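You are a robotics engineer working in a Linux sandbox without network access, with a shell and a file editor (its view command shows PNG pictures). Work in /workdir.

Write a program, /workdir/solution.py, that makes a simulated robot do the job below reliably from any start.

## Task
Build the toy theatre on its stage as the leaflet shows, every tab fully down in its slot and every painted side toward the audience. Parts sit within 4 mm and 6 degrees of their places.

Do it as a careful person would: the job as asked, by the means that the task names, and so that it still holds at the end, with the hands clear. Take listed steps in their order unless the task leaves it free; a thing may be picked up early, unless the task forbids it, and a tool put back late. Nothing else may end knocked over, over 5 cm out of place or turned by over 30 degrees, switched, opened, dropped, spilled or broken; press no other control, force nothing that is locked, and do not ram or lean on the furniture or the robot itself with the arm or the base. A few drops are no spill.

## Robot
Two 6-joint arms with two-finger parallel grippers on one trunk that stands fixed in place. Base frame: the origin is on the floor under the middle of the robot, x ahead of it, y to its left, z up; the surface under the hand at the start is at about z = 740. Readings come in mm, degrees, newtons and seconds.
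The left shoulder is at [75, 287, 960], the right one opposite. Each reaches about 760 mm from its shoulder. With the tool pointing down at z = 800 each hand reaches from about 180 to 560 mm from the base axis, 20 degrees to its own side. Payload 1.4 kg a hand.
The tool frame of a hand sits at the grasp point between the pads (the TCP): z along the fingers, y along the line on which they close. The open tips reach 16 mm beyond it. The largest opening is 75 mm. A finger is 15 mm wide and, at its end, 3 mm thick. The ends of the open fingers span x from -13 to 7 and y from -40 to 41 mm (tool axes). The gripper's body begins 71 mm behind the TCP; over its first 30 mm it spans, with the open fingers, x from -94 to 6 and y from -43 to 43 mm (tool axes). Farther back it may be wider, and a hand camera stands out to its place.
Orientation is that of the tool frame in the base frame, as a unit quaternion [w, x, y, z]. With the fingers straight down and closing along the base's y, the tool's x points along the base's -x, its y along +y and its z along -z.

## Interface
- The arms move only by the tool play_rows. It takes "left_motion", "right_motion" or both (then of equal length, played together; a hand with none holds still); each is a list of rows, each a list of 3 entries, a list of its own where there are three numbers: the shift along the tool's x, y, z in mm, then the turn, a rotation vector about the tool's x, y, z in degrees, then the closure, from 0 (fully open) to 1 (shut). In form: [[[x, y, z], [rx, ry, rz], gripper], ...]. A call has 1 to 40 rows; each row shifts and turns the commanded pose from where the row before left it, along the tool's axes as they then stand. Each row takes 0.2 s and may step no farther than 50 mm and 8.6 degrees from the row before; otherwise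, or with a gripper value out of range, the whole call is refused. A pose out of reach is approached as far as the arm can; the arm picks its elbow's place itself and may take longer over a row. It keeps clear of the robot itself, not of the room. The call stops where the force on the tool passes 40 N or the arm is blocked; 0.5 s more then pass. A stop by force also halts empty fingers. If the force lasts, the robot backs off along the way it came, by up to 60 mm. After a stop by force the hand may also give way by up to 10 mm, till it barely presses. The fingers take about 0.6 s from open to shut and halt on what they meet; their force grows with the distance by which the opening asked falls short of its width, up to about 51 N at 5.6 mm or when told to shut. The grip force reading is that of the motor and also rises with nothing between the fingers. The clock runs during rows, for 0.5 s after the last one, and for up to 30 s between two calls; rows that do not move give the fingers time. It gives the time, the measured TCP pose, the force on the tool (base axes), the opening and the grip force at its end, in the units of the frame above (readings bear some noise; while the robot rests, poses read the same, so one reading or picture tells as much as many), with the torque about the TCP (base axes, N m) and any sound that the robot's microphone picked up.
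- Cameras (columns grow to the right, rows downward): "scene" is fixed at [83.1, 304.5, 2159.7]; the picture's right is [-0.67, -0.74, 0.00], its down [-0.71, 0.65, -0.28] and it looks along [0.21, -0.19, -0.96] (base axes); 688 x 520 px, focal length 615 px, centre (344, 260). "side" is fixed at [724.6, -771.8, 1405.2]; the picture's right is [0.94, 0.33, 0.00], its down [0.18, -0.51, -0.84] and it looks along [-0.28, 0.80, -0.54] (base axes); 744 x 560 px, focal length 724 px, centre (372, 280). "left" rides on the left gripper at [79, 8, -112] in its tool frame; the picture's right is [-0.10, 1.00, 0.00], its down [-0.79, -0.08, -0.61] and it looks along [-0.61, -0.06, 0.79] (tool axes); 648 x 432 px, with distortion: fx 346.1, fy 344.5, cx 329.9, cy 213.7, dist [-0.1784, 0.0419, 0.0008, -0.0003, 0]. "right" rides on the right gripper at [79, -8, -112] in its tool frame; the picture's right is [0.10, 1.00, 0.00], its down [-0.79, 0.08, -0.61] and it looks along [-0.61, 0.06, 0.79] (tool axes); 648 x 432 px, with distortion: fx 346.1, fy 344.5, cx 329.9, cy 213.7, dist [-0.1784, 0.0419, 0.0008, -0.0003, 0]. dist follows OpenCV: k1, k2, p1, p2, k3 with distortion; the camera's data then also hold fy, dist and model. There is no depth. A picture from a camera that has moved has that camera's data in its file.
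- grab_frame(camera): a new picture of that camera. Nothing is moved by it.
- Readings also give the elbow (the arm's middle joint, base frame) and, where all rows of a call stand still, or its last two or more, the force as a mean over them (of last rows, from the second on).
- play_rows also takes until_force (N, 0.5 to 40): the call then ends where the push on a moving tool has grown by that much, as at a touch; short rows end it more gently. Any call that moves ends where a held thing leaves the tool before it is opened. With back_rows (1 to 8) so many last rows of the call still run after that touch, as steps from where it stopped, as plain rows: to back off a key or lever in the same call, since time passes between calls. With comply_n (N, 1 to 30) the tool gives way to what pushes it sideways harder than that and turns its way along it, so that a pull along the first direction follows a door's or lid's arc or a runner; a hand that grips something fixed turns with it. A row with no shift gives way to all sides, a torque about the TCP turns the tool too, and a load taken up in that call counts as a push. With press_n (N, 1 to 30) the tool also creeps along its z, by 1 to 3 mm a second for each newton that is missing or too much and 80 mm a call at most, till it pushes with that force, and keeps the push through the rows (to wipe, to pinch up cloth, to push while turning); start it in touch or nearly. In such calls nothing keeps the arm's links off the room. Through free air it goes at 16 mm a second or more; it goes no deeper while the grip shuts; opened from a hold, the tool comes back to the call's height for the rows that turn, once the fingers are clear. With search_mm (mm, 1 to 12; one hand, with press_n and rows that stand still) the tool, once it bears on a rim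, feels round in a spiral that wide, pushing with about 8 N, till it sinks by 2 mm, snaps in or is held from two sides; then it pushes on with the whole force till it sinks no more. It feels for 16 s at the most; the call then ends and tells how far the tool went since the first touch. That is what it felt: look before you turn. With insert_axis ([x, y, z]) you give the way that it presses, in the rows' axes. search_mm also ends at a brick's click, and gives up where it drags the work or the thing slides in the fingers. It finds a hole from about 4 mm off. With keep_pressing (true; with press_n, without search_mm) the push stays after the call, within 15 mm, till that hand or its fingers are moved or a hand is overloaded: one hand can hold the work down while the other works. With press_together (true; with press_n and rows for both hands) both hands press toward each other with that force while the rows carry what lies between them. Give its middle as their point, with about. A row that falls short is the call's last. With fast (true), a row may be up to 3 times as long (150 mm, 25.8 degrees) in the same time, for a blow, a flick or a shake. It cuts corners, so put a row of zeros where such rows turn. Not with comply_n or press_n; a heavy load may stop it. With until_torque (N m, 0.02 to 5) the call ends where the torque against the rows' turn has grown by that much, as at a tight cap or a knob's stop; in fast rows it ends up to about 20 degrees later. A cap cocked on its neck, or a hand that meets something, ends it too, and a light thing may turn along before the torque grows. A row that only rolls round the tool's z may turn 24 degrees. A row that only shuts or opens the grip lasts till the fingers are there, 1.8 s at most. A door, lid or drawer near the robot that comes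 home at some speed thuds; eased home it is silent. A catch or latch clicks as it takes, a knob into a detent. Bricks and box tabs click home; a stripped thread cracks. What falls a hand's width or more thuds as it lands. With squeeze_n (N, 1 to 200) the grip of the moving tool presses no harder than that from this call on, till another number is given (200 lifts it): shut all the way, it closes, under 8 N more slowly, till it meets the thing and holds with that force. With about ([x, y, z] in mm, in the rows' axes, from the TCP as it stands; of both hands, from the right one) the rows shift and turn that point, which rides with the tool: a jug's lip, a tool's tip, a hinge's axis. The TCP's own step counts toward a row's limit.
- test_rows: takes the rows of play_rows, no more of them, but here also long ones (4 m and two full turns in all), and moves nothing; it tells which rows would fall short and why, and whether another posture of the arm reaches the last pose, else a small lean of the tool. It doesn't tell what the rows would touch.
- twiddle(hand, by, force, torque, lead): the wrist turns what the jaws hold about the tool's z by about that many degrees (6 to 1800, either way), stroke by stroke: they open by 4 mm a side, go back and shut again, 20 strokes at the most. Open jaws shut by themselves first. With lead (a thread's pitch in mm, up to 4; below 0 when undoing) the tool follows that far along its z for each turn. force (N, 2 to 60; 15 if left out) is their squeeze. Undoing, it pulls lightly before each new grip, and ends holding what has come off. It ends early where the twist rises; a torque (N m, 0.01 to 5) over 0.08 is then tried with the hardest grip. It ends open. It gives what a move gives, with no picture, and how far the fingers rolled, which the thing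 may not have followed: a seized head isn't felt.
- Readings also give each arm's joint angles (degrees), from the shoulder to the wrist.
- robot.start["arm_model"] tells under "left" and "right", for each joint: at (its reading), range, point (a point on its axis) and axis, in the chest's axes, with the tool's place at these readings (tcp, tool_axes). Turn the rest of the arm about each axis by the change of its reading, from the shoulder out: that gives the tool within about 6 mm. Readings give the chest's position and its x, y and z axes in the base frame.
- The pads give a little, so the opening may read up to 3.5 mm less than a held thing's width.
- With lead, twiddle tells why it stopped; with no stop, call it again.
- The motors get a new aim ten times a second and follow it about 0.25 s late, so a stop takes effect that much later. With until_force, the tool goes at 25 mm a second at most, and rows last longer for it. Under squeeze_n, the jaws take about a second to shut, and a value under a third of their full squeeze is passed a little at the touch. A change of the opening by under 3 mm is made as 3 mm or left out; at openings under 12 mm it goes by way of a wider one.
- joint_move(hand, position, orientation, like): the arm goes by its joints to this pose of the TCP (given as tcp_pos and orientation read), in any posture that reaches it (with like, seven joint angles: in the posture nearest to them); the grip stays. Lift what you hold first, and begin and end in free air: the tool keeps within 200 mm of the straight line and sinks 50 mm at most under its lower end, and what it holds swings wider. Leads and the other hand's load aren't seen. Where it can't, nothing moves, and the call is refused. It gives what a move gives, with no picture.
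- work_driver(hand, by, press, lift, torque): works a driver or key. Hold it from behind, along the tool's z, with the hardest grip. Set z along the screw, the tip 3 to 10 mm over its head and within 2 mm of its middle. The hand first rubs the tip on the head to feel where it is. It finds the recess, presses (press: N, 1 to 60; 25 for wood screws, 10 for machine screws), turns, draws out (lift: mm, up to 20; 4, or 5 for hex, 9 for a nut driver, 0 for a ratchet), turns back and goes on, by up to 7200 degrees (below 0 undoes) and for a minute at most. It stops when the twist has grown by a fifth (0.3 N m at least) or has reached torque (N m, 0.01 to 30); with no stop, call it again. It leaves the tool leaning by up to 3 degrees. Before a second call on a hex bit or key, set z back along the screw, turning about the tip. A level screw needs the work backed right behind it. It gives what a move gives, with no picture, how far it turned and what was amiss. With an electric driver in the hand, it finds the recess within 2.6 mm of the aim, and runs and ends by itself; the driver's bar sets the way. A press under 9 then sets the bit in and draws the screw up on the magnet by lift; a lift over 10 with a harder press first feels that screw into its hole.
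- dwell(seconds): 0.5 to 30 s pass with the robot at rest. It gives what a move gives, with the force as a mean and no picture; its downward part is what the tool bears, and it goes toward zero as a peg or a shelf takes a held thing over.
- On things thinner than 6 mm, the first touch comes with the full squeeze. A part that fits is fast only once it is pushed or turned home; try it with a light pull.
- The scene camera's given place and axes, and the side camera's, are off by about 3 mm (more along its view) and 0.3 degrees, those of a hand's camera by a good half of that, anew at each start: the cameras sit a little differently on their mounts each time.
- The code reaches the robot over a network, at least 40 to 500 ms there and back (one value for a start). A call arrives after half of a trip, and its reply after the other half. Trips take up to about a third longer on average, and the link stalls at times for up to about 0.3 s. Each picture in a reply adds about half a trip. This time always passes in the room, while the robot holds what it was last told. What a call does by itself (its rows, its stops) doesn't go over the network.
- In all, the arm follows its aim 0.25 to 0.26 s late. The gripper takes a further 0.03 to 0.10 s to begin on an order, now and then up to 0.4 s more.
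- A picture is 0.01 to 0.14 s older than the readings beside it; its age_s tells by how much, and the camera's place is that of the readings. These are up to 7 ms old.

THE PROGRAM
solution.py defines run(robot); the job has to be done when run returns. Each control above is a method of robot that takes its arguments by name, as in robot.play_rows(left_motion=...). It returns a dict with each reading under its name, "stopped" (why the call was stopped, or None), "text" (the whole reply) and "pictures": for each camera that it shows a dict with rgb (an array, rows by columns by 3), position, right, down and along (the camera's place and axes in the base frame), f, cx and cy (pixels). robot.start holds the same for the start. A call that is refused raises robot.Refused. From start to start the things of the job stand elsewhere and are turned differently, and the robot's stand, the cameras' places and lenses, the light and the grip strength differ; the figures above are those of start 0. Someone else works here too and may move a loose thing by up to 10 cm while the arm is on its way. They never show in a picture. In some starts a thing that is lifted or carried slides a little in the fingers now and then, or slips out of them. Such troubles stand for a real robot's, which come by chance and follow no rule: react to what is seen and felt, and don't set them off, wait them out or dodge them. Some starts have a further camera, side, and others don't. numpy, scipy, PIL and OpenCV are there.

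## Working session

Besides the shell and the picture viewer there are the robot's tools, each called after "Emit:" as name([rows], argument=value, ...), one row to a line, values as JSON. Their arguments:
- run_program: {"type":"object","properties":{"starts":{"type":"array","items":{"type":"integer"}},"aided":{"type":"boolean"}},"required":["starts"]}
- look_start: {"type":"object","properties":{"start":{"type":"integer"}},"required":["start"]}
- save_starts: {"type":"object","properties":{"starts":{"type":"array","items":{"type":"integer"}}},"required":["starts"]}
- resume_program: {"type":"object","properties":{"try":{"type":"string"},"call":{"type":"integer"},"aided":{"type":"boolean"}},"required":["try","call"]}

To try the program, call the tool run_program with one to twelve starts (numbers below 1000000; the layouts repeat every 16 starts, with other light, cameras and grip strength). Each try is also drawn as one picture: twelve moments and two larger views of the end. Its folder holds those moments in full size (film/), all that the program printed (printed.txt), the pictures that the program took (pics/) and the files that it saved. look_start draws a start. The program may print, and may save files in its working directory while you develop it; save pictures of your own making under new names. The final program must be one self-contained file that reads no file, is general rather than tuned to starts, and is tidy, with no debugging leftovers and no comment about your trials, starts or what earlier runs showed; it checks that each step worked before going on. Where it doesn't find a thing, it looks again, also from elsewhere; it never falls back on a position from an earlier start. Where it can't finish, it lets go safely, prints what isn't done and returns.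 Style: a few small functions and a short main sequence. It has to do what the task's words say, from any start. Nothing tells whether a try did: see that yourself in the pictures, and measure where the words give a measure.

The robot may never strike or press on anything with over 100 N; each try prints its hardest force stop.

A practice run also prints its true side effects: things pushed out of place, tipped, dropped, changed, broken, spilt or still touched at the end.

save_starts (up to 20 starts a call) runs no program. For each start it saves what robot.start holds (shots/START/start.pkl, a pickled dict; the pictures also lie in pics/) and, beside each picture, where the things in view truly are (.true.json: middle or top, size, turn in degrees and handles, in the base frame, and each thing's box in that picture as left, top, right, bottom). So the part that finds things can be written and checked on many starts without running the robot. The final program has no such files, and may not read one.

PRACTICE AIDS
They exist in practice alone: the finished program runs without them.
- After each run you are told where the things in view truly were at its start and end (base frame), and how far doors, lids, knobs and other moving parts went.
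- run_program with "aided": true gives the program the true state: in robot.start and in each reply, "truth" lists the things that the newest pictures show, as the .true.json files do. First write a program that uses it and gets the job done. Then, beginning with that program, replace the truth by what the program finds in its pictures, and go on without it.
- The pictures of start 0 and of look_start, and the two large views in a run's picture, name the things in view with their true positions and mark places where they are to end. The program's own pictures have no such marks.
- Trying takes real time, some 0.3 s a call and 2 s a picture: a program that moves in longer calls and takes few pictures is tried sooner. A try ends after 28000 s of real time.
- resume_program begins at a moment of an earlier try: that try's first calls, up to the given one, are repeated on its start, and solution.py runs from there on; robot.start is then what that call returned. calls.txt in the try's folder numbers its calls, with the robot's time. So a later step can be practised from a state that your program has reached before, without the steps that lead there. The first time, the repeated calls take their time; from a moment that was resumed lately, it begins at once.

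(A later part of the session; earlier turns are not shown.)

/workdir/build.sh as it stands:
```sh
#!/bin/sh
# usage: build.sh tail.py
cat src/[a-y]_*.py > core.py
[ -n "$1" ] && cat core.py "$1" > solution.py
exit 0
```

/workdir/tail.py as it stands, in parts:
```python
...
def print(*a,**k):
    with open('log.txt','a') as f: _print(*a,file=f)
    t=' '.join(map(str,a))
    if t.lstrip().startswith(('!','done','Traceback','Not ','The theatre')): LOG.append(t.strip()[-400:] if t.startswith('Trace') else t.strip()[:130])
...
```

```bash
cd /workdir; cat src/c_vision.py src/f_cell.py; cat runs/047_start204/printed.txt
```

```text
# ---------------------------------------------------------------- seeing

HIDDEN = -1


def camera_pose(picture):
    u, _, v = np.linalg.svd(np.array([picture["right"], picture["down"], picture["along"]]).T)
    T = pose(picture["position"])
    T[:3, :3] = u @ v
    return T


def clip_near(corners, near=15.0):
    kept = []
    for a, b in zip(np.roll(corners, 1, 0), corners):
        if (a[2] < near) != (b[2] < near):
            kept.append(a + (b - a) * (near - a[2]) / (b[2] - a[2]))
        if b[2] >= near:
            kept.append(b)
    return np.array(kept)


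class View:
    """An undistorted picture, with the pose of its camera and the robot (as spheres) at that moment."""

    def __init__(self, picture, camera, things, spheres):
        self.pose, self.things, self.spheres = camera, things, spheres
        rgb, self.f = picture["rgb"], picture["f"]
        lens = np.array(picture.get("dist", np.zeros(5)), float)
        self.size = (np.array(rgb.shape[1::-1]) * (1.3 if lens.any() else 1)).astype(int)
        self.centre = self.size / 2
        given = np.array([[self.f, 0, picture["cx"]], [0, picture.get("fy", self.f), picture["cy"]], [0, 0, 1]])
        plain = np.array([[self.f, 0, self.centre[0]], [0, self.f, self.centre[1]], [0, 0, 1]])
        u, v = cv2.initUndistortRectifyMap(given, lens, None, plain, tuple(self.size), cv2.CV_32FC1)
        self.image = cv2.remap(rgb.astype(np.float32), u, v, cv2.INTER_CUBIC, borderMode=cv2.BORDER_REPLICATE)
        self.outside = (u < 2) | (v < 2) | (u > rgb.shape[1] - 3) | (v > rgb.shape[0] - 3)

    def project(self, local):
        return local[..., :2] / np.maximum(local[..., 2:], 1) * self.f + self.centre

    def lookup(self, table, pixels):
        u, v = np.moveaxis(np.clip(np.rint(pixels), 0, self.size - 1).astype(int), -1, 0)
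        return table[v, u]

    def colours(self, points):
        """Red, green and blue at these points of the base frame."""
        return np.moveaxis(self.lookup(self.image, self.project(apply(inv(self.pose), points))), -1, 0).clip(0) + 8

    def robot_nearness(self):
        """1 / depth of the robot in each pixel."""
        nearness = np.zeros(self.outside.shape, np.float32)
        local = apply(inv(self.pose), self.spheres[:, :3])
        for i in np.argsort(-local[:, 2]):
            radius, (u, v) = max(self.spheres[i, 3], 5), self.project(local[i])
            if local[i, 2] > max(radius, 30) and abs(u) + abs(v) < 4000:
                cv2.circle(nearness, (int(u), int(v)), int(self.f * radius / local[i, 2]), 1 / (local[i, 2] - 4), -1)
        return nearness

    def render(self):
        """Which face of which thing each pixel should show."""
        nearness = self.robot_nearness()
        labels = np.where(nearness > 0, HIDDEN, 0).astype(np.int16)
        for index, thing in enumerate(self.things):
            T = inv(self.pose) @ thing.pose
            for corners, normal, group in thing.faces:
                corners, normal = apply(T, corners), T[:3, :3] @ normal
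                if normal @ corners[0] < -1e-6 and corners[:, 2].max() > 15:
                    self.draw(corners, normal / (normal @ corners[0]), 10 * index + group + 1, labels, nearness)
        labels[self.outside] = HIDDEN
        labels[[0, -1]] = labels[:, [0, -1]] = HIDDEN
        return labels

    def draw(self, corners, plane, label, labels, nearness):
        pixels = self.project(corners if corners[:, 2].min() > 15 else clip_near(corners))
        low, high = np.clip([pixels.min(0), pixels.max(0) + 2], 0, self.size).astype(int)
        if (high > low).all():
            window = np.s_[low[1]:high[1], low[0]:high[0]]
            inside = cv2.fillPoly(np.zeros((high - low)[::-1], np.uint8), [((pixels - low) * 16).astype(np.int32)], 1, shift=4)
            u, v = [(np.arange(low[i], high[i]) - self.centre[i]) / self.f * plane[i] for i in (0, 1)]
            near = np.clip(u + v[:, None] + plane[2], 1 / corners[:, 2].max(), 1 / max(corners[:, 2].min(), 15))
            front = (inside > 0) & (near.astype(np.float32) > nearness[window])
            labels[window][front], nearness[window][front] = label, near[front]

    def outward(self, T, samples):
        """Pixels of edge samples, and the directions in the picture that lead out of their faces."""
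        pixels, ahead, inner = [self.project(apply(T, samples[:, :3] + 0.2 * step))
                                for step in (0, samples[:, 3:6], samples[:, 6:9])]
        normals = unit(ahead - pixels) @ [[0, 1], [-1, 0]]
        return pixels, normals * np.sign(((pixels - inner) * normals).sum(1))[:, None]

    def edges(self, body):
        """The clear edge samples of a body and of what stands on it, in its frame, each with a weight."""
        labels, found = self.render(), []
        for index, thing in enumerate(self.things):
            if body in (thing, thing.parent):
                T = inv(self.pose) @ thing.pose
                pixels, normals = self.outward(T, thing.samples)
                a, b, c, d = [self.lookup(labels, pixels + k * normals) for k in (-2.2, -1.0, 1.4, 2.6)]
                clear = (b == 10 * index + thing.samples[:, 9] + 1) & (a == b) & (b != c) & (c == d) & (c != HIDDEN)
                samples = thing.samples[clear & (apply(T, thing.samples[:, :3])[:, 2] > 30)]
                S = pose() if thing is body else thing.place
                points = apply(S, samples[:, :3])
                weights = np.ones(len(points)) if thing is body else 0.3 / (1 + np.abs(points[:, 2]) / 15) ** 2
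                found.append(np.c_[points, samples[:, 3:6] @ S[:3, :3].T, samples[:, 6:9] @ S[:3, :3].T, samples[:, 9], weights])
        return np.vstack(found)

    def measure(self, T, samples, reach):
        """Where the picture has an edge near each sample: pixels, normals, and whether there is one."""
        pixels, normals = self.outward(T, samples)
        across = np.arange(-reach - 1.5, reach + 1.6, 0.5)
        spots = pixels[:, None] + across[:, None] * normals[:, None]
        along = (normals @ [[0, 1], [-1, 0]])[:, None]
        profile = sum(cv2.remap(self.image, (spots + k * along).astype(np.float32), None, cv2.INTER_CUBIC) for k in (-1, 0, 1)) / 3
        step, offsets = profile[:, 3:] - profile[:, :-3], (across[3:] + across[:-3]) / 2
        strength = np.where(samples[:, 9:10] == Body.SLOT, step.sum(2) / 1.73, norm(step, axis=2))
        best = np.clip((strength * np.exp(-0.5 * (offsets / reach) ** 2)).argmax(1), 1, len(offsets) - 2)
        a, b, c = [strength[np.arange(len(best)), best + k] for k in (-1, 0, 1)]
        offset = offsets[best] + 0.5 * np.clip(0.5 * (a - c) / np.minimum(a - 2 * b + c, -1e-3), -1, 1)
        return pixels + offset[:, None] * normals, normals, b > 4 + 0.06 * profile.mean((1, 2))

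    def scores(self, body, grid, blur):
        """How well the body's edges lie on those of the picture after each of a grid of moves."""
        samples = self.edges(body)
        samples = samples[::len(samples) // 400 + 1]
        image = cv2.GaussianBlur(np.log(np.maximum(self.image, 0) + 25), (0, 0), 0.8)
        du, dv = cv2.Sobel(image, -1, 1, 0, scale=1 / 8), cv2.Sobel(image, -1, 0, 1, scale=1 / 8)
        uu, uv, vv = [(a * b).sum(2) for a, b in ((du, du), (du, dv), (dv, dv))]
        usable = ~self.outside & (self.robot_nearness() < 1 / 150)
        T = inv(self.pose) @ body.pose
        normals = self.outward(T, samples)[1]
        sectors = np.rint(np.arctan2(normals[:, 1], normals[:, 0]) / (np.pi / 8)).astype(int) % 8
        moves, scores = (T @ grid).astype(np.float32), np.zeros(len(grid))
        for sector in np.unique(sectors):
            c, s = np.cos(sector * np.pi / 4), np.sin(sector * np.pi / 4)
            response = np.maximum(float(c) * (uu - vv) + float(2 * s) * uv, 0) / (uu + vv + 0.0015)
            response = cv2.GaussianBlur(response ** 2, (0, 0), blur)
            response = (response - cv2.blur(response, (21, 21))) * usable
            for sample in samples[sectors == sector]:
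                local = moves[:, :3, :3] @ sample[:3].astype(np.float32) + moves[:, :3, 3]
                scores += self.lookup(response, self.project(local)) * np.sqrt(sample[10])
        return scores


def search(views, body, grid, blur=1.2, count=3):
    """Some distinct places, each a move of the grid away, where the body fits the views; the best comes first."""
    grid = body.pivot @ grid @ inv(body.pivot)
    scores, corners, found = sum(view.scores(body, grid, blur) for view in views), grid[:, :3] @ np.r_[body.low, 1], []
    for _ in range(count):
        found.append(body.place @ grid[scores.argmax()])
        scores[norm(corners - corners[scores.argmax()], axis=1) < 2.5] = -np.inf
    return found


class Fit:
    """Moves a body till its edges lie on those in the views; spread says how far it may go about its pivot."""

    def __init__(self, views, body, spread):
        start = body.place @ body.pivot
        for reaches in ((5, 3.5), (2.5, 2, 2)):
            edges = [(view, view.edges(body)) for view in views]
            for reach in reaches:
                seen = [(view, samples, *view.measure(inv(view.pose) @ body.pose, samples, reach))
                        for view, samples in edges if len(samples)]
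                for _ in range(4):
                    self.step(body, seen, reach / 5, twist(inv(start) @ body.place @ body.pivot), np.array(spread, float))
        self.place = body.place

    def step(self, body, seen, tolerance, off, spread):
        H, g = np.diag(spread ** -2), off / spread ** 2
        self.count, total = 0, 1e-6
        for view, samples, pixels, normals, found in seen:
            T, points = inv(view.pose) @ body.pose @ body.pivot, apply(inv(body.pivot), samples[:, :3])
            local = apply(T, points)
            misses = ((view.project(local) - pixels) * normals).sum(1)
            pull = np.c_[normals, -(normals * local[:, :2]).sum(1) / local[:, 2]] * (view.f / local[:, 2:]) @ T[:3, :3]
            J = np.c_[pull, np.radians(np.cross(points, pull))]
            weights = found * samples[:, 10] / (tolerance ** 2 + misses ** 2) / 4
            H, g = H + J.T * weights @ J, g + J.T @ (weights * misses)
            self.count += samples[found & (np.abs(misses) < 0.8), 10].sum()
            total += samples[:, 10].sum()
        move = -np.linalg.solve(H, g)
        body.place = body.place @ body.pivot @ pose(move[:3], move[3:]) @ inv(body.pivot)
        self.share, self.merit = self.count / total, 0.7 * self.count - 0.4 * total


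def find(views, body, spread, searches, needed, enough=1.0):
    """Fits a body to the views from its believed place, then from ever wider searches till enough of its edges agree."""
    before, best = body.place, None
    for grid in [None] + searches:
        body.place = before
        for body.place in [before] if grid is None else search(views, body, grid):
            fit = Fit(views, body, spread)
            fit.merit += sum(view.scores(body, pose()[None], 0.6)[0] for view in views) + 4 * (grid is None)
            best = fit if best is None or fit.merit > best.merit else best
        if best.count > needed and best.share > (enough if grid is None else enough - 0.15):
            break
    if best.count < needed or best.share < 0.5:
        body.place = before
        raise Trouble(f"the {body.name} is not seen where it should be")
    body.place = best.place
    return best


# ---------------------------------------------------------------- both arms among the things

BOARD_SPREAD, FLAT_SPREAD = (5, 5, 5, 1, 1, 1.5), (8, 8, 0.5, 0.1, 0.1, 3)
BOARD_SEARCHES = [pose_grid((6, 6, 5, 0, 0, 0), (1, 1, 1, 1, 1, 1)), pose_grid((16, 16, 4, 0, 0, 3), (2, 2, 4, 1, 1, 1)),
                  pose_grid((50, 50, 0, 0, 0, 8), (2, 2, 1, 1, 1, 2))]
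MOVED_SEARCHES = BOARD_SEARCHES + [pose_grid((112, 112, 0, 0, 0, 24), (3.5, 3.5, 1, 1, 1, 2))]
OFFER_SEARCHES = BOARD_SEARCHES[:2] + [pose_grid((6, 6, 6, 0, 25, 0), (1.5, 1.5, 1.5, 1, 1, 1))]
LEVERS = (8, 8, 7, 4, 3, 2)   # mm by which a degree of each joint may move the hand
DIRECTIONS = unit(np.array([way for way in itertools.product((-1, 0, 1), repeat=3) if any(way)]))


def stretch(start, end):
    return np.linspace(start, end, int(np.abs(end - start) @ LEVERS / 22) + 2)[1:]


def eye_pose(position, target, roll):
    """A hand camera's pose that shows the target in the part of the picture that the fingers leave free."""
    along = unit(np.subtract(target, position))
    right = unit(np.cross((0, 0, 1), along))
    T = pose(position)
    T[:3, :3] = np.c_[right, np.cross(along, right), along]
    return T @ turn_z(roll) @ turn_x(-17)


class Cell:
    """The robot and the kit: looking, and getting about without touching anything."""

    def __init__(self, robot):
        self.robot, self.kit, self.scene_error, self.random = robot, Kit(), pose(), np.random.default_rng(0)
        self.arms = {1: Arm(robot, "left", 1), -1: Arm(robot, "right", -1)}
        self.pulled = {}   # where each board stood before it was pulled

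    def view(self, arm=None):
        name = arm.name if arm else "scene"
        picture = self.robot.grab_frame(camera=name)["pictures"][name]
        spheres = np.vstack([each.spheres() for each in self.arms.values()])
        camera = arm.pose @ arm.eye if arm else self.scene_error @ camera_pose(picture)
        return View(picture, camera, self.kit.things + STAND, spheres)

    def locate(self, view, thing, spread=BOARD_SPREAD, searches=BOARD_SEARCHES):
        """Finds a board, or the beam, anew near where it was, if the view can show enough of it."""
        if view.edges(thing)[:, 10].sum() > 50:
            thing.place = thing.place if thing.parent else levelled(thing.place, thing.first[2, 3])
            return find([view], thing, spread, OFFER_SEARCHES if thing.parent else searches, 30, 0.85)

    def anchor(self, view, thing):
        """Corrects the view's own pose by a board, if it can show enough of that."""
        known, fit = thing.place, self.locate(view, thing)
        view.pose, view.spheres = known @ inv(thing.place) @ view.pose, moved(known @ inv(thing.place), view.spheres)
        thing.place = known
        return fit

    def held(self, arm):
        return next((thing for thing in self.kit.things if thing.parent is arm), None)

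    def bulk(self, arm, q, opening, load=True):
        """The arm in this posture, with what it holds, as spheres."""
        spheres, part = arm_spheres(q, arm.side, opening), self.held(arm)
        return np.vstack([spheres, dots(part, links(q, arm.side)[-1] @ part.place)]) if part and load else spheres

    def gap(self, spheres, without):
        return min(thing.distance(spheres) for thing in self.kit.things + self.kit.room if thing is not without)

    def apart(self, arm, spheres):
        """How far these spheres of one arm are from the other arm."""
        other = self.arms[-arm.side]
        return between(*[each[(each[:, 3] > 0) | (np.arange(len(each)) % 4 == 0)]
                         for each in (spheres, self.bulk(other, other.q, other.opening))])

    def clearance(self, arm, q, opening, load=True):
        spheres = self.bulk(arm, q, opening, load)
        return min(40, self.gap(spheres, self.held(arm)), self.apart(arm, spheres) - 15, fold_room(q, arm.side))

    def lift(self, arm, T, opening):
        """Joint angles along the free way straight up from a tool pose."""
        way = []
        for height in range(0, 181, 15):
            q = arm.solve(raised(T, height), 0.5)
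            if q is None or height and self.clearance(arm, q, opening, load=False) < 1:
                break
            way.append(q)
        return way

    def escape(self, arm, opening):
        """Joint angles along which a hemmed-in arm gains room step by step, without coming too near a thing."""
        def gap(q):
            return self.gap(self.bulk(arm, q, opening), self.held(arm))

        way, least = [arm.q], min(gap(arm.q), 5)
        for _ in range(12):
            T = links(way[-1], arm.side)[-1]
            steps = [q for q in (arm.solve(pose(7 * each) @ T) for each in DIRECTIONS) if q is not None and gap(q) >= least]
            way.append(max(way[-1:] + steps, key=lambda q: self.clearance(arm, q, opening)))
        return way

    def waypoints(self, arm, start, end):
        """Some postures above the work, near both ends of a move and between them."""
        poses = [pose(self.random.uniform((-200, -150, 0), (30, 150, 230))) @ links(start + share * (end - start), arm.side)[-1]
                 @ pose(turn=self.random.normal(0, 10, 3)) for share in self.random.choice((0, 0.3, 0.7, 1), 150)]
        return [q for q in map(arm.solve, poses + [home(arm.side)]) if q is not None]

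    def route(self, arm, T, opening):
        """A way to a tool pose: straight up or else out of a narrow place, across by the joints, and down; or None."""
        up, down = self.lift(arm, arm.pose, opening) or [arm.q], self.lift(arm, T, opening) or [arm.need(T)]
        return self.connect(arm, up, down, opening) or self.connect(arm, self.escape(arm, opening), down, opening)

    def connect(self, arm, up, down, opening):
        """A short and roomy way that begins along one run of postures and ends back along another; or None."""
        def toll(q, wanted):
            room = self.clearance(arm, q, opening)
            return np.inf if room < 4 else max(0, wanted - room) ** 2

        nodes = np.array(up + self.waypoints(arm, up[0], down[0]) + down[::-1])
        rails = [(i, i + 1) for i in [*range(len(up) - 1), *range(len(nodes) - len(down), len(nodes) - 1)]]
        tolls, unchecked = np.array([toll(q, 26) for q in nodes]), {leg: () for leg in rails}
        lengths = cdist(nodes * LEVERS, nodes * LEVERS) + 60 + tolls + tolls[:, None]
        for leg in rails:
            lengths[leg] = 15
        for wanted in np.linspace(26, 4, 1500):
            before, corners = dijkstra(lengths, indices=0, return_predecessors=True)[1], [len(nodes) - 1]
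            while corners[0] > 0:
                corners.insert(0, before[corners[0]])
            if corners[0] < 0:
                return None
            legs = list(zip(corners, corners[1:]))
            found = ((leg, toll(q, wanted)) for leg in legs
                     for q in unchecked.setdefault(leg, iter(self.random.permutation(stretch(*nodes[list(leg)])))))
            leg, extra = next((each for each in found if each[1]), (None, 0))
            if leg is None:
                return [q for i, j in legs for q in ([nodes[j]] if (i, j) in rails else [nodes[i], *stretch(nodes[i], nodes[j]), nodes[j]])]
            lengths[leg] += extra

    def travel(self, arm, T, opening=None):
        """Takes an arm to a tool pose; an idle other arm makes room where it has to."""
        other = self.arms[-arm.side]
        arm.asked = arm.asked if opening is None else opening
        width = max(arm.asked, arm.opening)
        if not self.held(other) and self.apart(arm, self.bulk(arm, arm.need(T), width)) < 70:
            self.withdraw(other)
        path = self.route(arm, T, width)
        if path is None and not self.held(other) and self.withdraw(other):
            path = self.route(arm, T, width)
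        self.go(arm, path)

    def go(self, arm, path):
        stop = arm.follow(path + path[-1:]) if path else "there is no free way"
        if stop:
            raise Trouble(stop)
        arm.catch_up()

    def withdraw(self, arm, swing=0):
        """Takes an arm home; tells whether it had to move."""
        away = norm(arm.pose[:3, 3] - home(arm.side, swing)[:3, 3]) > 40
        if away:
            self.go(arm, self.route(arm, home(arm.side, swing), arm.opening))
        return away


def home(side, swing=0):
    """Where a hand waits, swung outward about its shoulder by this angle."""
    return pose((60, 300 * side, 0), (0, 0, swing * side)) @ pose((210, 100 * side, 1020), (0, -10, 0)) @ DOWN


start [356.7, -259.8, 804.2] [0.229, -0.657, 0.669, 0.262] 29.2 [0.2, -0.9, 1.6] None [('pink lady', [360.0, -256.0, 791.0], -89.0, 1), ('right red', [523.0, -178.0, 822.0], -89.0, 1), ('striped c', [469.0, -214.0, 829.0], -88.0, 0), ('striped c', [471.0, -261.0, 829.0], -88.0, 0)]
shut [357.1, -259.8, 803.3] [0.23, -0.657, 0.669, 0.261] 2.3 [0.3, -0.5, 2.0] None [('pink lady', [359.0, -257.0, 791.0], -89.0, 1), ('right red', [522.0, -179.0, 822.0], -89.0, 1), ('striped c', [454.0, -202.0, 829.0], -75.0, 16), ('striped c', [468.0, -262.0, 829.0], -72.0, 0)]
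```

```bash
cd /workdir; cat > solution.py <<'E'
import numpy as np
def show(tag,r):
    print(tag,r['right_tcp_pos'],r['right_grip_width'],r['right_wrist_force'],r.get('heard'),[(t['name'][:9],t['centre'],t['yaw'],t['tilt']) for t in r.get('truth',[]) if any(k in t['name'] for k in('lady','column','right red'))])
def run(robot):
    show('start',robot.start)
    z=[0,0,0]
    for w in (22,16,12,8,4,0):
        show(w,robot.play_rows(right_motion=[[z,z,1-w/75]]*2))
E
```

```text
(no output)
```

Emit:
resume_program(try="046_start204", call=344, aided=true)

```text
start 204: the program ran to its end; ended at 942 s after 6 calls; force stops 0; side effects: th columbine is still touched; picture: runs/048_start204/film.png
truly, at the start (base frame, mm): toy stage middle [530.0, 111.0, 760.0], turned -89.0 degrees; cream bridge middle [499.0, 443.0, 795.0], turned -89.0 degrees; black gondola middle [446.0, 339.0, 781.0], turned -89.0 degrees; teal wave strip middle [389.0, 433.0, 771.0], turned -89.0 degrees; red harlequin figure middle [455.0, -200.0, 791.0], turned -89.0 degrees; pink lady figure middle [455.0, -257.0, 791.0], turned -89.0 degrees; white clown figure middle [453.0, -89.0, 794.0], turned -89.0 degrees; black doctor figure middle [454.0, -145.0, 792.0], turned -89.0 degrees; orange house middle [556.0, 323.0, 822.0], turned -89.0 degrees; pink house middle [555.0, 414.0, 822.0], turned -89.0 degrees; blue backdrop middle [612.0, 394.0, 829.0], turned -89.0 degrees; left red curtain middle [618.0, -100.0, 822.0], turned -89.0 degrees; right red curtain middle [619.0, -179.0, 822.0], turned -89.0 degrees; gold mask crest middle [399.0, -173.0, 784.0], turned -89.0 degrees; striped column middle [565.0, -215.0, 829.0], turned -89.0 degrees; striped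 column middle [566.0, -262.0, 829.0], turned -89.0 degrees
truly, at the end (base frame, mm): toy stage middle [436.0, 112.0, 760.0], turned -89.0 degrees; cream bridge middle [494.0, 114.0, 800.0], turned -89.0 degrees; black gondola middle [466.0, 112.0, 786.0], turned -89.0 degrees; teal wave strip middle [438.0, 112.0, 776.0], turned -89.0 degrees; red harlequin figure middle [409.0, 165.0, 796.0], turned -88.0 degrees; pink lady figure middle [359.0, -256.0, 791.0], turned -89.0 degrees; white clown figure middle [356.0, -89.0, 794.0], turned -89.0 degrees; black doctor figure middle [357.0, -145.0, 792.0], turned -89.0 degrees; orange house middle [463.0, 325.0, 822.0], turned -89.0 degrees; pink house middle [461.0, 414.0, 822.0], turned -89.0 degrees; blue backdrop middle [520.0, 396.0, 829.0], turned -89.0 degrees; left red curtain middle [524.0, -99.0, 822.0], turned -89.0 degrees; right red curtain middle [522.0, -178.0, 822.0], turned -89.0 degrees; gold mask crest middle [302.0, -173.0, 784.0], turned -89.0 degrees; striped column middle [468.0, -215.0, 829.0], turned -45.0 degrees; striped column middle [469.0, -262.0, 829.0], turned -120.0 degrees
start [356.7, -259.8, 804.2] 29.2 [0.2, -0.9, 1.6] None [('pink lady', [360.0, -256.0, 791.0], -89.0, 1), ('right red', [523.0, -178.0, 822.0], -89.0, 1), ('striped c', [469.0, -214.0, 829.0], -88.0, 0), ('striped c', [471.0, -261.0, 829.0], -88.0, 0)]
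22 [356.0, -260.0, 803.2] 22.2 [0.9, -0.5, 1.4] None [('pink lady', [360.0, -256.0, 791.0], -89.0, 1), ('right red', [523.0, -178.0, 822.0], -89.0, 1), ('striped c', [469.0, -214.0, 829.0], -88.0, 0), ('striped c', [471.0, -261.0, 829.0], -88.0, 0)]
16 [355.6, -259.8, 802.7] 16.4 [-1.1, 0.4, 1.4] None [('pink lady', [360.0, -256.0, 791.0], -89.0, 1), ('right red', [523.0, -178.0, 822.0], -89.0, 1), ('striped c', [469.0, -214.0, 829.0], -88.0, 0), ('striped c', [471.0, -261.0, 829.0], -88.0, 0)]
12 [355.6, -260.0, 802.2] 12.1 [-3.3, 0.7, 2.8] None [('pink lady', [360.0, -256.0, 791.0], -89.0, 1), ('right red', [523.0, -178.0, 822.0], -89.0, 1), ('striped c', [469.0, -214.0, 829.0], -88.0, 0), ('striped c', [471.0, -261.0, 829.0], -88.0, 0)]
8 [354.8, -259.5, 801.5] 8.6 [-0.2, -0.1, 1.1] None [('pink lady', [359.0, -256.0, 791.0], -89.0, 3), ('right red', [523.0, -178.0, 822.0], -89.0, 1), ('striped c', [469.0, -214.0, 829.0], -88.0, 0), ('striped c', [471.0, -261.0, 829.0], -88.0, 0)]
4 [356.1, -259.7, 801.5] 4.7 [1.5, -1.0, 0.4] None [('pink lady', [358.0, -256.0, 791.0], -89.0, 3), ('right red', [523.0, -178.0, 822.0], -89.0, 1), ('striped c', [469.0, -216.0, 829.0], -73.0, 2), ('striped c', [470.0, -267.0, 830.0], -102.0, 5)]
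0 [357.0, -259.7, 801.5] 2.3 [-1.3, -0.3, 0.4] None [('pink lady', [359.0, -256.0, 791.0], -89.0, 1), ('right red', [522.0, -178.0, 822.0], -89.0, 1), ('striped c', [468.0, -215.0, 829.0], -45.0, 0), ('striped c', [469.0, -262.0, 829.0], -120.0, 0)]
```

```bash
cd /workdir; grep -n "c3[34][0-9] " runs/046_start204/log.txt | cut -c1-220 | head -40; cat > solution.py <<'E'
import numpy as np
def show(tag,r):
    print(tag,r['right_tcp_pos'],r['right_grip_width'],r['right_wrist_force'],r.get('heard'),[(t['name'][:9],t['centre'],t['yaw'],t['tilt']) for t in r.get('truth',[]) if any(k in t['name'] for k in('lady','column','right red'))])
    return r
def run(robot):
    show('start',robot.start)
    z=[0,0,0]
    for i in range(12):
        r=show('m',robot.play_rows(right_motion=[[[0,-1.5,0],z,1-29/75]]))
        if r['right_tcp_pos'][0]>358.3: break
    show('shut',robot.play_rows(right_motion=[[z,z,1.0]]*3))
E
```

```text
180:== lady t910 c337 p58 r999
181:   pick lady t910 c337 p58 r999 right cost 4.6 pinch(0,36) z=(-0.00,0.64,-0.77) open 29
184:   YAW c345 play left column 15 tilt 16 [454.0, -202.0, 829.0] ['carry', 'pick', 'grasp', 'grip', 'send']
185:   YAW c345 play right column 18 tilt 0 [468.0, -262.0, 829.0] ['carry', 'pick', 'grasp', 'grip', 'send']
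187:   insert t938 c346 p60 r1023 stage [-26.  18.   0.]
```

Emit:
resume_program(try="046_start204", call=344, aided=true)

```text
start 204: the program ran to its end; ended at 941 s after 6 calls; force stops 0; side effects: th columbine is still touched; picture: runs/049_start204/film.png
truly, at the start (base frame, mm): toy stage middle [530.0, 111.0, 760.0], turned -89.0 degrees; cream bridge middle [499.0, 443.0, 795.0], turned -89.0 degrees; black gondola middle [446.0, 339.0, 781.0], turned -89.0 degrees; teal wave strip middle [389.0, 433.0, 771.0], turned -89.0 degrees; red harlequin figure middle [455.0, -200.0, 791.0], turned -89.0 degrees; pink lady figure middle [455.0, -257.0, 791.0], turned -89.0 degrees; white clown figure middle [453.0, -89.0, 794.0], turned -89.0 degrees; black doctor figure middle [454.0, -145.0, 792.0], turned -89.0 degrees; orange house middle [556.0, 323.0, 822.0], turned -89.0 degrees; pink house middle [555.0, 414.0, 822.0], turned -89.0 degrees; blue backdrop middle [612.0, 394.0, 829.0], turned -89.0 degrees; left red curtain middle [618.0, -100.0, 822.0], turned -89.0 degrees; right red curtain middle [619.0, -179.0, 822.0], turned -89.0 degrees; gold mask crest middle [399.0, -173.0, 784.0], turned -89.0 degrees; striped column middle [565.0, -215.0, 829.0], turned -89.0 degrees; striped column middle [566.0, -262.0, 829.0], turned -89.0 degrees
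truly, at the end (base frame, mm): toy stage middle [436.0, 112.0, 760.0], turned -89.0 degrees; cream bridge middle [494.0, 114.0, 800.0], turned -89.0 degrees; black gondola middle [466.0, 112.0, 786.0], turned -89.0 degrees; teal wave strip middle [438.0, 112.0, 776.0], turned -89.0 degrees; red harlequin figure middle [409.0, 165.0, 796.0], turned -88.0 degrees; pink lady figure middle [361.0, -256.0, 791.0], turned -89.0 degrees; white clown figure middle [356.0, -89.0, 794.0], turned -89.0 degrees; black doctor figure middle [357.0, -145.0, 792.0], turned -89.0 degrees; orange house middle [463.0, 325.0, 822.0], turned -89.0 degrees; pink house middle [461.0, 414.0, 822.0], turned -89.0 degrees; blue backdrop middle [520.0, 396.0, 829.0], turned -89.0 degrees; left red curtain middle [525.0, -98.0, 822.0], turned -89.0 degrees; right red curtain middle [523.0, -178.0, 822.0], turned -88.0 degrees; gold mask crest middle [303.0, -173.0, 784.0], turned -89.0 degrees; striped column middle [470.0, -214.0, 829.0], turned -88.0 degrees; striped column middle [471.0, -261.0, 829.0], turned -88.0 degrees
start [356.7, -259.8, 804.2] 29.2 [0.2, -0.9, 1.6] None [('pink lady', [360.0, -256.0, 791.0], -89.0, 1), ('right red', [523.0, -178.0, 822.0], -89.0, 1), ('striped c', [469.0, -214.0, 829.0], -88.0, 0), ('striped c', [471.0, -261.0, 829.0], -88.0, 0)]
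m [355.7, -259.5, 801.9] 29.2 [-2.5, -0.4, 2.1] None [('pink lady', [360.0, -256.0, 791.0], -89.0, 1), ('right red', [523.0, -178.0, 822.0], -89.0, 1), ('striped c', [469.0, -214.0, 829.0], -88.0, 0), ('striped c', [471.0, -261.0, 829.0], -88.0, 0)]
m [355.1, -259.2, 801.8] 29.2 [-2.7, -0.8, 1.6] None [('pink lady', [360.0, -256.0, 791.0], -89.0, 1), ('right red', [523.0, -178.0, 822.0], -89.0, 1), ('striped c', [469.0, -214.0, 829.0], -88.0, 0), ('striped c', [471.0, -261.0, 829.0], -88.0, 0)]
m [355.9, -258.4, 801.2] 29.2 [-3.8, -0.4, 1.3] None [('pink lady', [360.0, -256.0, 791.0], -89.0, 1), ('right red', [523.0, -178.0, 822.0], -89.0, 1), ('striped c', [469.0, -214.0, 829.0], -88.0, 0), ('striped c', [471.0, -261.0, 829.0], -88.0, 0)]
m [358.0, -258.4, 801.2] 29.2 [-3.6, 0.2, 0.6] None [('pink lady', [360.0, -256.0, 791.0], -89.0, 1), ('right red', [523.0, -178.0, 822.0], -89.0, 1), ('striped c', [469.0, -214.0, 829.0], -88.0, 0), ('striped c', [471.0, -261.0, 829.0], -88.0, 0)]
m [359.2, -258.1, 801.1] 29.2 [-2.2, 1.9, 2.0] None [('pink lady', [360.0, -256.0, 791.0], -89.0, 1), ('right red', [523.0, -178.0, 822.0], -89.0, 1), ('striped c', [469.0, -214.0, 829.0], -88.0, 0), ('striped c', [471.0, -261.0, 829.0], -88.0, 0)]
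shut [359.2, -257.8, 801.3] 2.3 [-3.7, 1.2, 1.6] None [('pink lady', [361.0, -256.0, 791.0], -89.0, 1), ('right red', [523.0, -178.0, 822.0], -88.0, 1), ('striped c', [470.0, -214.0, 829.0], -88.0, 0), ('striped c', [471.0, -261.0, 829.0], -88.0, 0)]
```

```bash
cd /workdir; cp tidy_045.py solution.py; sed -n 176,192p runs/046_start204/log.txt | cut -c1-240; cat tail7.py; cat tail0.py; cat mk.py; ls *.py | tr '\n' ' '
```

```text
       loc v57 stage n291 0.94 at[-93.6   2.3   0.3  -0.3  -0.    0.5]
       loc v58 stage n235 0.95 at[-91.8   6.3   3.7   0.7   0.1   0.3]
     fit v58 harlequi n201 0.76 mv[ 0.2  0.4  0.2  0.2 -0.3  0.4]
   released harlequin True [ 0.2  0.4  0.2  0.2 -0.3  0.4]
== lady t910 c337 p58 r999
   pick lady t910 c337 p58 r999 right cost 4.6 pinch(0,36) z=(-0.00,0.64,-0.77) open 29
       loc v59 right rack n90 0.73 at[-99.6   0.5  -3.9  -0.4   0.4   0.5]
       loc v60 right rack n90 0.73 at[-99.7   0.8  -4.   -0.5   0.4   0.6]
   YAW c345 play left column 15 tilt 16 [454.0, -202.0, 829.0] ['carry', 'pick', 'grasp', 'grip', 'send']
   YAW c345 play right column 18 tilt 0 [468.0, -262.0, 829.0] ['carry', 'pick', 'grasp', 'grip', 'send']
       grip 0 2.3
   insert t938 c346 p60 r1023 stage [-26.  18.   0.]
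       post 0.51
       loc v61 stage n184 0.84 at[-95.4   6.4   1.    0.5  -0.    0.5]
       loc v62 stage n367 0.98 at[-91.7   3.   -1.2  -0.3   0.3   0.7]
     fit v62 lady n95 0.90 mv[-0.8  1.4 -0.2  0.9  0.2 -0.2]
       tab 1.04 h 15.8 [ 1.  -1.   3.8 -0.2 -0.   0.1]
YAW={}
class Spy(Counter):
    def __getattr__(s,k):
        f=Counter.__getattr__(s,k)
        def g(**kw):
            r=f(**kw); cell=D['cell']
            for t in (r.get('truth') or []) if cell else []:
                if t['name']=='striped column':
                    n=min(COLUMNS,key=lambda n:norm((cell.kit.parts[n].pose@cell.kit.parts[n].middle)[:3,3]-t['centre']))
                elif t['name'] in('toy stage',): n='stage'
                else: continue
                v=t['yaw']+90
                if abs(v-YAW.get(n,99))>=1.5:
                    YAW[n]=v; print('   YAW c%d %s %s %.0f tilt %s'%(s.n,k[:4],n,v,t.get('tilt')),t['centre'],[f.name for f in traceback.extract_stack()[:-1] if len(f.name)>1][-5:])
            return r
        return g
def main(robot): _run(Spy(robot))
"""mk.py tail [state.pkl]: builds solution.py, with a saved state embedded for resume_program"""
import sys,base64,subprocess
s=open('dbgtail.py').read()
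if len(sys.argv)>2:
    s+='STATE=%r\n'%base64.b64encode(open(sys.argv[2],'rb').read()).decode()
    s+='''def resumed(robot):
    st=pickle.loads(base64.b64decode(STATE)); r=Counter(robot,st['call']); r.start=dict(robot.start); r.start.update(START)
    r.start['pictures']={k:dict(v,rgb=np.zeros((432,648,3),'u1')) for k,v in START['pictures'].items()}
    cell=Cell(r); restore(cell,st); D['cell']=cell; return cell
'''
    import pickle,json,glob,os,numpy as np
    d=os.path.dirname(sys.argv[2]); st=pickle.load(open('shots/%d/start.pkl'%(int(d.split('start')[1])%16),'rb'))
    keep={k:v for k,v in st.items() if k.startswith(('left_','right_','arm_model'))}
    keep['pictures']={n:{k:v for k,v in st['pictures'][n].items() if k!='rgb'} for n in ('left','right')}
    s+='START=pickle.loads(base64.b64decode(%r))\n'%base64.b64encode(pickle.dumps(keep)).decode()
open('tail.py','w').write(s+open(sys.argv[1]).read()); subprocess.run(['./build.sh','tail.py'])
bench0.py bench1.py bench2.py bench3.py bench4.py core.py crop186.py dbg.py dbgtail.py e1.py e10.py e11.py e12.py e13.py e14.py e15.py e16.py e17.py e18.py e19.py e2.py e20.py e21.py e22.py e3.py e9.py ed1.py ends.py ends039.py exp_last.py facing.py fake.py geo.py kin.py ld.py lib0.py lib1.py mc.py mc2.py mk.py mont.py mont039.py sh.py solution.py stats.py t1.py t10.py t100.py t101.py t102.py t103.py t104.py t105.py t106.py t107.py t108.py t109.py t11.py t110.py t111.py t12.py t13.py t14.py t15.py t16.py t17.py t18.py t19.py t2.py t20.py t21.py t22.py t23.py t24.py t25.py t26.py t27.py t28.py t28b.py t29.py t3.py t30.py t31.py t4.py t40.py t41.py t42.py t43.py t5.py t50.py t51.py t52.py t53.py t54.py t55.py t56.py t57.py t58.py t59.py t6.py t60.py t61.py t62.py t63.py t64.py t65.py t66.py t67.py t68.py t69.py t7.py t70.py t71.py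 t72.py t73.py t74.py t75.py t76.py t77.py t78.py t79.py t8.py t80.py t81.py t82.py t83.py t84.py t85.py t86.py t87.py t88.py t89.py t9.py t90.py t91.py t92.py t93.py t94.py t95.py t96.py t97.py t98.py t99.py tail.py tail0.py tail1.py tail2.py tail3.py tail4.py tail5.py tail6.py tail7.py tidy_039.py tidy_045.py track.py unused.py vis.py zoom.py zoom2.py 
```

```bash
cd /workdir; cat dbgtail.py; cat ld.py; ls runs/046_start204 | head -30; du -sh runs; df -h . | tail -1
```

```text
# ================= DEBUG
import pickle, time, traceback, base64, sys
np.set_printoptions(precision=1,suppress=True,linewidth=200)
_print=print; LOG=[]
def print(*a,**k):
    with open('log.txt','a') as f: _print(*a,file=f)
    t=' '.join(map(str,a))
    if t.lstrip().startswith(('!','done','Traceback','Not ','The theatre')): LOG.append(t.strip()[-400:] if t.startswith('Trace') else t.strip()[:130])
class Counter:
    def __init__(s,r,n0=0): s._r=r; s.n=n0; s.start=r.start; s.Refused=r.Refused; s.t=0; s.pics=0; s.last=None
    def __getattr__(s,k):
        f=getattr(s._r,k)
        def g(**kw):
            r=f(**kw); s.n+=1; s.t=r.get('time',s.t); s.pics+=k=='grab_frame'; s.last=r
            if r.get('stopped'): print('   !stopped c%d'%s.n,k,r['stopped'][:120])
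            for key in r:
                if 'out of reach' in key or 'sound' in key or 'heard' in key: print('   ! c%d'%s.n,key[:80],str(r[key])[:80])
            return r
        return g
def _overlay(view,bodies,scale=1.0,gain=1.3):
    im=cv2.resize(np.clip(view.image*gain,0,255).astype('u1'),None,fx=scale,fy=scale,interpolation=cv2.INTER_CUBIC)[...,::-1].copy()
    for b in bodies:
        s=view.edges(b)
        if not len(s): continue
        T=inv(view.pose)@b.pose; m,n,ok=view.measure(T,s,2); p=view.project(apply(T,s[:,:3])); e=np.abs(((p-m)*n).sum(1))
        for (u,v),o,ee in zip(p,ok,e):
            cv2.circle(im,(int(((u+.5)*scale-.5)*16),int(((v+.5)*scale-.5)*16)),10,(0,255,0) if o and ee<.8 else (0,0,255) if o else (255,0,255),-1,cv2.LINE_AA,4)
    return im
T0=time.time(); D={'cell':None,'k':0,'pic':0}
ARMKEYS=('offsets','trim','way','eye','command','asked','motors','opening','aim','landings')
def state(cell):
    kit=cell.kit; idx=lambda p: None if p is None else ('arm',p.side) if isinstance(p,Arm) else ('thing',kit.things.index(p))
    return dict(call=cell.robot.n,things=[(idx(t.parent),t.place,t.first,t.pivot) for t in kit.things],scene_error=cell.scene_error,pulled={kit.things.index(t):p for t,p in cell.pulled.items()},
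        arms={s:{k:getattr(a,k) for k in ARMKEYS} for s,a in cell.arms.items()})
def restore(cell,st):
    kit=cell.kit; kit.lay_out(st['things'][0][2]); cell.scene_error=st['scene_error']; cell.pulled={kit.things[i]:p for i,p in st.get('pulled',{}).items()}
    for t,(par,place,first,pivot) in zip(kit.things,st['things']):
        t.put(None if par is None else cell.arms[par[1]] if par[0]=='arm' else kit.things[par[1]],place,pivot); t.first=first
    for s,a in cell.arms.items():
        for k,v in st['arms'][s].items(): setattr(a,k,v)
        a.adjust(a.offsets,a.eye)
def save(tag):
    cell=D['cell']; pickle.dump(state(cell),open('st_%03d_%s.pkl'%(cell.robot.n,tag.replace(' ','_')),'wb'))
def wrap(name,after=None,before=None,cls=None):
    if not cls and name not in globals(): return
    f=getattr(cls,name) if cls else globals()[name]
    def g(*a,**k):
        if before: before(*a)
        r=f(*a,**k)
        if after: after(r,*a)
        return r
    g.__name__=name
    setattr(cls,name,g) if cls else globals().__setitem__(name,g)
    for i,s in enumerate(STEPS):
        if s[0] is f: STEPS[i]=(g,*s[1:])
_view=Cell.view
def view_(self,arm=None):
    D['cell']=self; v=_view(self,arm); D['pic']+=1; v.n=D['pic']
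    pickle.dump((state(self),arm.name if arm else 'scene',v.pose),open('view_%03d.pkl'%v.n,'wb')); return v
Cell.view=view_
_find=find
def find(views,body,*a):
    p0=body.place; board=body in D['cell'].kit.boards
    try:
        fit=_find(views,body,*a)
        if board: print('       loc v%d %s n%d %.2f at%s'%(views[-1].n,body.name,fit.count,fit.share,twist(inv(body.first)@body.place)))
        else: print('     fit v%d %s n%d %.2f mv%s'%(views[-1].n,body.name[:8],fit.count,fit.share,twist(inv(p0)@body.place)))
        return fit
    except Trouble:
        print('   !find failed v%d'%views[-1].n,body.name); raise
def stamp(): r=D['cell'].robot; return 't%.0f c%d p%d r%.0f'%(r.t,r.n,r.pics,time.time()-T0)
def gname(G): return 'pinch(%.0f,%.0f) z=(%.2f,%.2f,%.2f)'%(*apply(G,(-1,0,5))[1:],*G[:3,2])
wrap('set_part',before=lambda cell,part: seated(cell.kit,part) or (save(part.name),print('== %s %s'%(part.name,stamp()))))
wrap('review',before=lambda cell: (save('review'),print('== review',stamp())))
wrap('straighten',before=lambda cell,p: (save('straighten'),print('== straighten',stamp())),after=lambda r,cell,p: print('   straightened'))
wrap('overhang',after=lambda r,*a: print('   !overhang' if abs(r)>=5.5 else '   overhang',r))
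wrap('take_post',after=lambda r,*a: print('       post %.2f'%r))
wrap('pull_near',before=lambda cell,part,*a: (save('pull '+part.name),print('== pull %s %s'%(part.parent.name,stamp()))))
wrap('push_back',before=lambda cell,b: (save('push '+b.name),print('== push %s %s'%(b.name,stamp()))))
wrap('press_home',before=lambda cell,part: print('   !press',part.name,stamp()))
wrap('pick',before=lambda cell,part,st: print('   pick %s %s %s cost %.1f %s open %d'%(part.name,stamp(),st[0].arm.name,st[0].cost,gname(st[0].grip),st[0].opening)))
wrap('set_beam',before=lambda cell,part: save('setbeam'))
wrap('insert',before=lambda cell,arm,part,holder,slot: print('   insert',stamp(),holder.name,slot[:3,3]))
wrap('tab_error',after=lambda r,part,seat: print('       tab %.2f h %.1f'%r,twist(inv(seat)@part.pose@pose((0,0,-TAB)))))
wrap('look_again',before=lambda cell,part: print('   %slook again'%('!'*int(part.unseen)),part.name,stamp()))
wrap('release',after=lambda r,cell,arm,part,holder,slot: print('   released',part.name,seated(cell.kit,part),twist(inv(slot)@part.place)))
wrap('grip',cls=Arm,after=lambda r,a,o: print('       grip',o,a.opening))
wrap("rub",cls=Arm,after=lambda r,a,o: print("       rub",o))
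wrap('shove',cls=Arm,after=lambda r,a,T,d: print('       shove %.0f'%d,stamp(),(a.pose-T)[:3,3]))
wrap('sighting',after=lambda r,cell,arm,thing: r is None and print('   no sighting',arm.name,thing.name,D['pic']))
wrap('calibrate',after=lambda r,cell: (save('cal'),print('cal',stamp(),twist(cell.kit.stage.place),[a.offsets for a in cell.arms.values()])))
wrap('inspect_beam',after=lambda r,cell: print('beam',stamp(),twist(inv(cell.kit.stage.first)@cell.kit.beam.place)))
wrap('spot_beam',after=lambda r,kit,view: print('       spot',twist(inv(kit.stage.first)@kit.beam.place)))
_init=Trouble.__init__
def init_(self,*a): _init(self,*a); print('   !TROUBLE',*a,D['cell'] and stamp(),[f.name for f in traceback.extract_stack()[:-1] if len(f.name)>1][-5:])
Trouble.__init__=init_
_run=run
def run(robot):
    try: main(robot); print('done',stamp()); save('end')
    except Exception: print(traceback.format_exc())
    _print('\n'.join(LOG[:4]+LOG[4:][-4:]))
def main(robot): _run(Counter(robot))
from dbg import *
import glob,json,os,re,core
src=open('dbgtail.py').read(); exec(src[src.index('def restore'):src.index('def save')])
class R: pass
def rundir(k): return glob.glob("runs/%03d_*"%k if isinstance(k,int) else "runs/%03d_start%d"%k)[0]
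def picture(f):
    pic=json.load(open(f[:-4]+'.json')); pic['rgb']=cv2.imread(f)[...,::-1].copy()
    for a,b in (('f','focal_px'),('f','fx')):
        if a not in pic and b in pic: pic[a]=pic[b]
    return pic
def blank(k):
    r=R(); r.start=pickle.load(open('shots/%d/start.pkl'%(int(rundir(k).split('start')[1])%16),'rb')); return Cell(r)
def load(k,n):
    d=rundir(k); cell=blank(k)
    st,name,P=pickle.load(open(d+'/view_%03d.pkl'%n,'rb'))
    restore(cell,st)
    files=[f for f in sorted(glob.glob(d+'/pics/*.png'),key=lambda f:int(os.path.basename(f).split('_')[0])) if not os.path.basename(f).startswith('000')]
    files=files[len(files)-len(glob.glob(d+'/view_*.pkl')):]
    f=files[n-1]; assert name in f,(f,name)
    return cell,View(picture(f),P,cell.kit.things+STAND,np.vstack([a.spheres() for a in cell.arms.values()]))
calls.txt
film
film.png
log.txt
pics
printed.txt
solution.py
st_039_cal.pkl
st_045_pull_crest.pkl
st_092_pull_wave.pkl
st_154_bridge.pkl
st_182_gondola.pkl
st_226_wave.pkl
st_263_pull_wave.pkl
st_311_harlequin.pkl
st_337_lady.pkl
st_372_clown.pkl
st_400_doctor.pkl
st_428_pink_house.pkl
st_477_orange_house.pkl
st_509_backdrop.pkl
st_539_left_curtain.pkl
st_634_right_curtain.pkl
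st_669_left_column.pkl
st_728_left_column.pkl
st_740_left_column.pkl
st_752_left_column.pkl
st_761_push_stage.pkl
st_808_push_left_rack.pkl
st_864_push_right_rack.pkl
1.8G	runs
/dev/vda        252G  3.5G   78G   5% /
```

```bash
cd /workdir; n=$(grep -n "^== left column" runs/046_start204/log.txt | head -1 | cut -d: -f1); sed -n "$n,\$p" runs/046_start204/log.txt | cut -c1-200 | head -70
```

```text
== left column t1796 c669 p145 r2126
   pick left column t1796 c669 p145 r2127 left cost 11.9 pinch(0,105) z=(0.38,-0.66,-0.64) open 47
   YAW c677 play left column 17 tilt 15 [458.0, -201.0, 830.0] ['carry', 'pick', 'grasp', 'grip', 'send']
       grip 0 14.8
   insert t1839 c678 p146 r2152 stage [-82. 116.   0.]
   YAW c679 play left column 28 tilt 21 [495.0, 29.0, 1000.0] ['travel', 'go', 'follow', 'play', 'send']
   YAW c680 play left column 20 tilt 16 [378.0, 220.0, 1010.0] ['travel', 'go', 'follow', 'play', 'send']
   YAW c681 play left column 18 tilt 14 [342.0, 246.0, 877.0] ['travel', 'go', 'follow', 'play', 'send']
       post 0.75
       loc v147 stage n158 0.93 at[-94.3   1.   -2.   -0.1   0.1   0.2]
       loc v148 stage n145 0.94 at[-92.7   7.3   2.9   0.7   0.1   0.1]
     fit v148 left col n123 0.54 mv[ 4.7 -7.1  2.7 -1.2 -0.9 -0.1]
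       tab 1.91 h 16.0 [ 1.9 -1.7  4.  -0.1  0.1 -0.1]
       tab 0.77 h 16.5 [ 0.6  0.8  4.5 -0.2 -0.   0. ]
       tab 0.68 h 15.9 [ 0.3 -0.7  3.9 -0.2 -0.2  0.1]
       loc v149 stage n175 0.88 at[-94.2   0.8  -1.9  -0.    0.2   0.2]
       loc v150 stage n156 0.93 at[-92.    7.6   3.9   0.8   0.    0.1]
     fit v150 left col n110 0.52 mv[ 2.  -2.5 -1.  -0.7 -0.7 -0.1]
       tab 3.40 h 14.6 [ 1.9 -3.4  2.6 -1.  -0.8  0.1]
       tab 0.78 h 16.1 [-0.8  0.4  4.1 -0.1 -0.1  0. ]
       loc v151 stage n181 0.89 at[-94.2   1.3  -2.   -0.    0.2   0.3]
       loc v152 stage n152 0.92 at[-91.6   7.8   4.4   0.9  -0.    0.1]
     fit v152 left col n154 0.64 mv[ 2.4 -3.  -4.8 -0.5 -0.6 -0.1]
       tab 3.35 h 11.5 [ 1.4 -3.3 -0.5 -0.7 -0.5 -0.1]
       tab 0.91 h 17.0 [ 0.9  0.3  4.9 -0.2  0.   0.2]
       tab 0.22 h 16.7 [ 0.2  0.2  4.7  0.3 -0.1  0. ]
       loc v153 stage n158 0.86 at[-94.1   0.9  -2.2  -0.    0.2   0.2]
       loc v154 stage n161 0.95 at[-91.3   7.9   5.1   0.9  -0.    0.1]
     fit v154 left col n132 0.59 mv[ 2.3 -2.9 -1.2 -0.5 -0.5 -0.1]
       tab 2.82 h 15.7 [ 1.7 -2.8  3.6 -0.4 -0.4  0.1]
       tab 1.44 h 16.3 [-1.4 -0.4  4.3  0.1  0.1  0.2]
       tab 1.25 h 15.0 [-1.2  0.5  3.  -0.1  0.1  0.2]
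       tab 0.38 h 15.1 [-0.4  0.2  3.1  0.1  0.2  0.1]
       loc v155 stage n144 0.84 at[-94.4   1.   -2.3  -0.    0.2   0.2]
       loc v156 stage n162 0.95 at[-91.1   8.    5.6   1.   -0.1   0.1]
     fit v156 left col n141 0.56 mv[ 1.8 -2.7  1.9 -0.5 -0.3 -0. ]
       tab 2.87 h 17.1 [ 1.3 -2.9  5.  -0.5 -0.   0.1]
       tab 3.12 h 5.1 [ 0.5 -3.1 -7.  -0.5 -0.1  0.1]
       tab 3.12 h 5.1 [ 0.5 -3.1 -7.  -0.5 -0.1  0.1]
       tab 3.12 h 5.1 [ 0.5 -3.1 -7.  -0.5 -0.1  0.1]
       tab 2.91 h -0.4 [  1.6  -2.9 -12.5  -0.6  -0.1   0.2]
   ! c707 heard thud, thud
   YAW c707 play left column -43 tilt 52 [207.0, -26.0, 94.0] ['set_part', 'release', 'leave', 'grip', 'send']
       grip 47 47.6
   YAW c708 play right column 185 tilt 90 [270.0, -887.0, 11.0] ['leave', 'glide', 'follow', 'play', 'send']
   YAW c708 play right column 18 tilt 0 [468.0, -262.0, 829.0] ['leave', 'glide', 'follow', 'play', 'send']
   YAW c709 grab right column 185 tilt 90 [277.0, -971.0, 11.0] ['set_part', 'release', 'both_views', 'view_', 'view']
   YAW c709 grab right column 18 tilt 0 [468.0, -262.0, 829.0] ['set_part', 'release', 'both_views', 'view_', 'view']
   YAW c710 grab right column 5 tilt 90 [287.0, -1072.0, 11.0] ['set_part', 'release', 'both_views', 'view_', 'view']
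   YAW c710 grab right column 18 tilt 0 [468.0, -262.0, 829.0] ['set_part', 'release', 'both_views', 'view_', 'view']
       loc v157 stage n212 0.85 at[-93.2   3.   -2.1   0.    0.2   0.5]
       loc v158 stage n148 0.87 at[-90.9   7.9   6.    1.   -0.1   0.1]
   !TROUBLE the left column is not seen where it should be t1932 c710 p158 r2280 ['set_part', 'release', 'measure', 'find', 'find']
   !find failed v158 left column
   released left column False [0. 0. 0. 0. 0. 0.]
   !look again left column t1932 c710 p158 r2280
   YAW c711 play right column 8 tilt 90 [300.0, -1264.0, 11.0] ['withdraw', 'go', 'follow', 'play', 'send']
   YAW c711 play right column 18 tilt 0 [468.0, -262.0, 829.0] ['withdraw', 'go', 'follow', 'play', 'send']
   YAW c712 play right column 8 tilt 90 [300.0, -1264.0, 11.0] ['take_post', 'go', 'follow', 'play', 'send']
   YAW c712 play right column 18 tilt 0 [468.0, -262.0, 829.0] ['take_post', 'go', 'follow', 'play', 'send']
       post 0.78
   YAW c713 grab right column 8 tilt 90 [300.0, -1264.0, 11.0] ['set_part', 'look_again', 'looks', 'view_', 'view']
   YAW c713 grab right column 18 tilt 0 [468.0, -262.0, 829.0] ['set_part', 'look_again', 'looks', 'view_', 'view']
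       loc v159 stage n158 0.85 at[-93.8   1.6  -2.7   0.    0.2   0.4]
     fit v159 left col n92 0.55 mv[-0.1 -5.3  0.2  0.5  3.4  0.2]
   pick left column t1955 c713 p159 r2297 left cost 4.7 pinch(-0,105) z=(0.15,-0.09,-0.98) open 47
   YAW c714 play right column 8 tilt 90 [300.0, -1264.0, 11.0] ['travel', 'go', 'follow', 'play', 'send']
   YAW c714 play right column 18 tilt 0 [468.0, -262.0, 829.0] ['travel', 'go', 'follow', 'play', 'send']
   YAW c715 play right column 8 tilt 90 [300.0, -1264.0, 11.0] ['travel', 'go', 'follow', 'play', 'send']
   YAW c715 play right column 18 tilt 0 [468.0, -262.0, 829.0] ['travel', 'go', 'follow', 'play', 'send']
```

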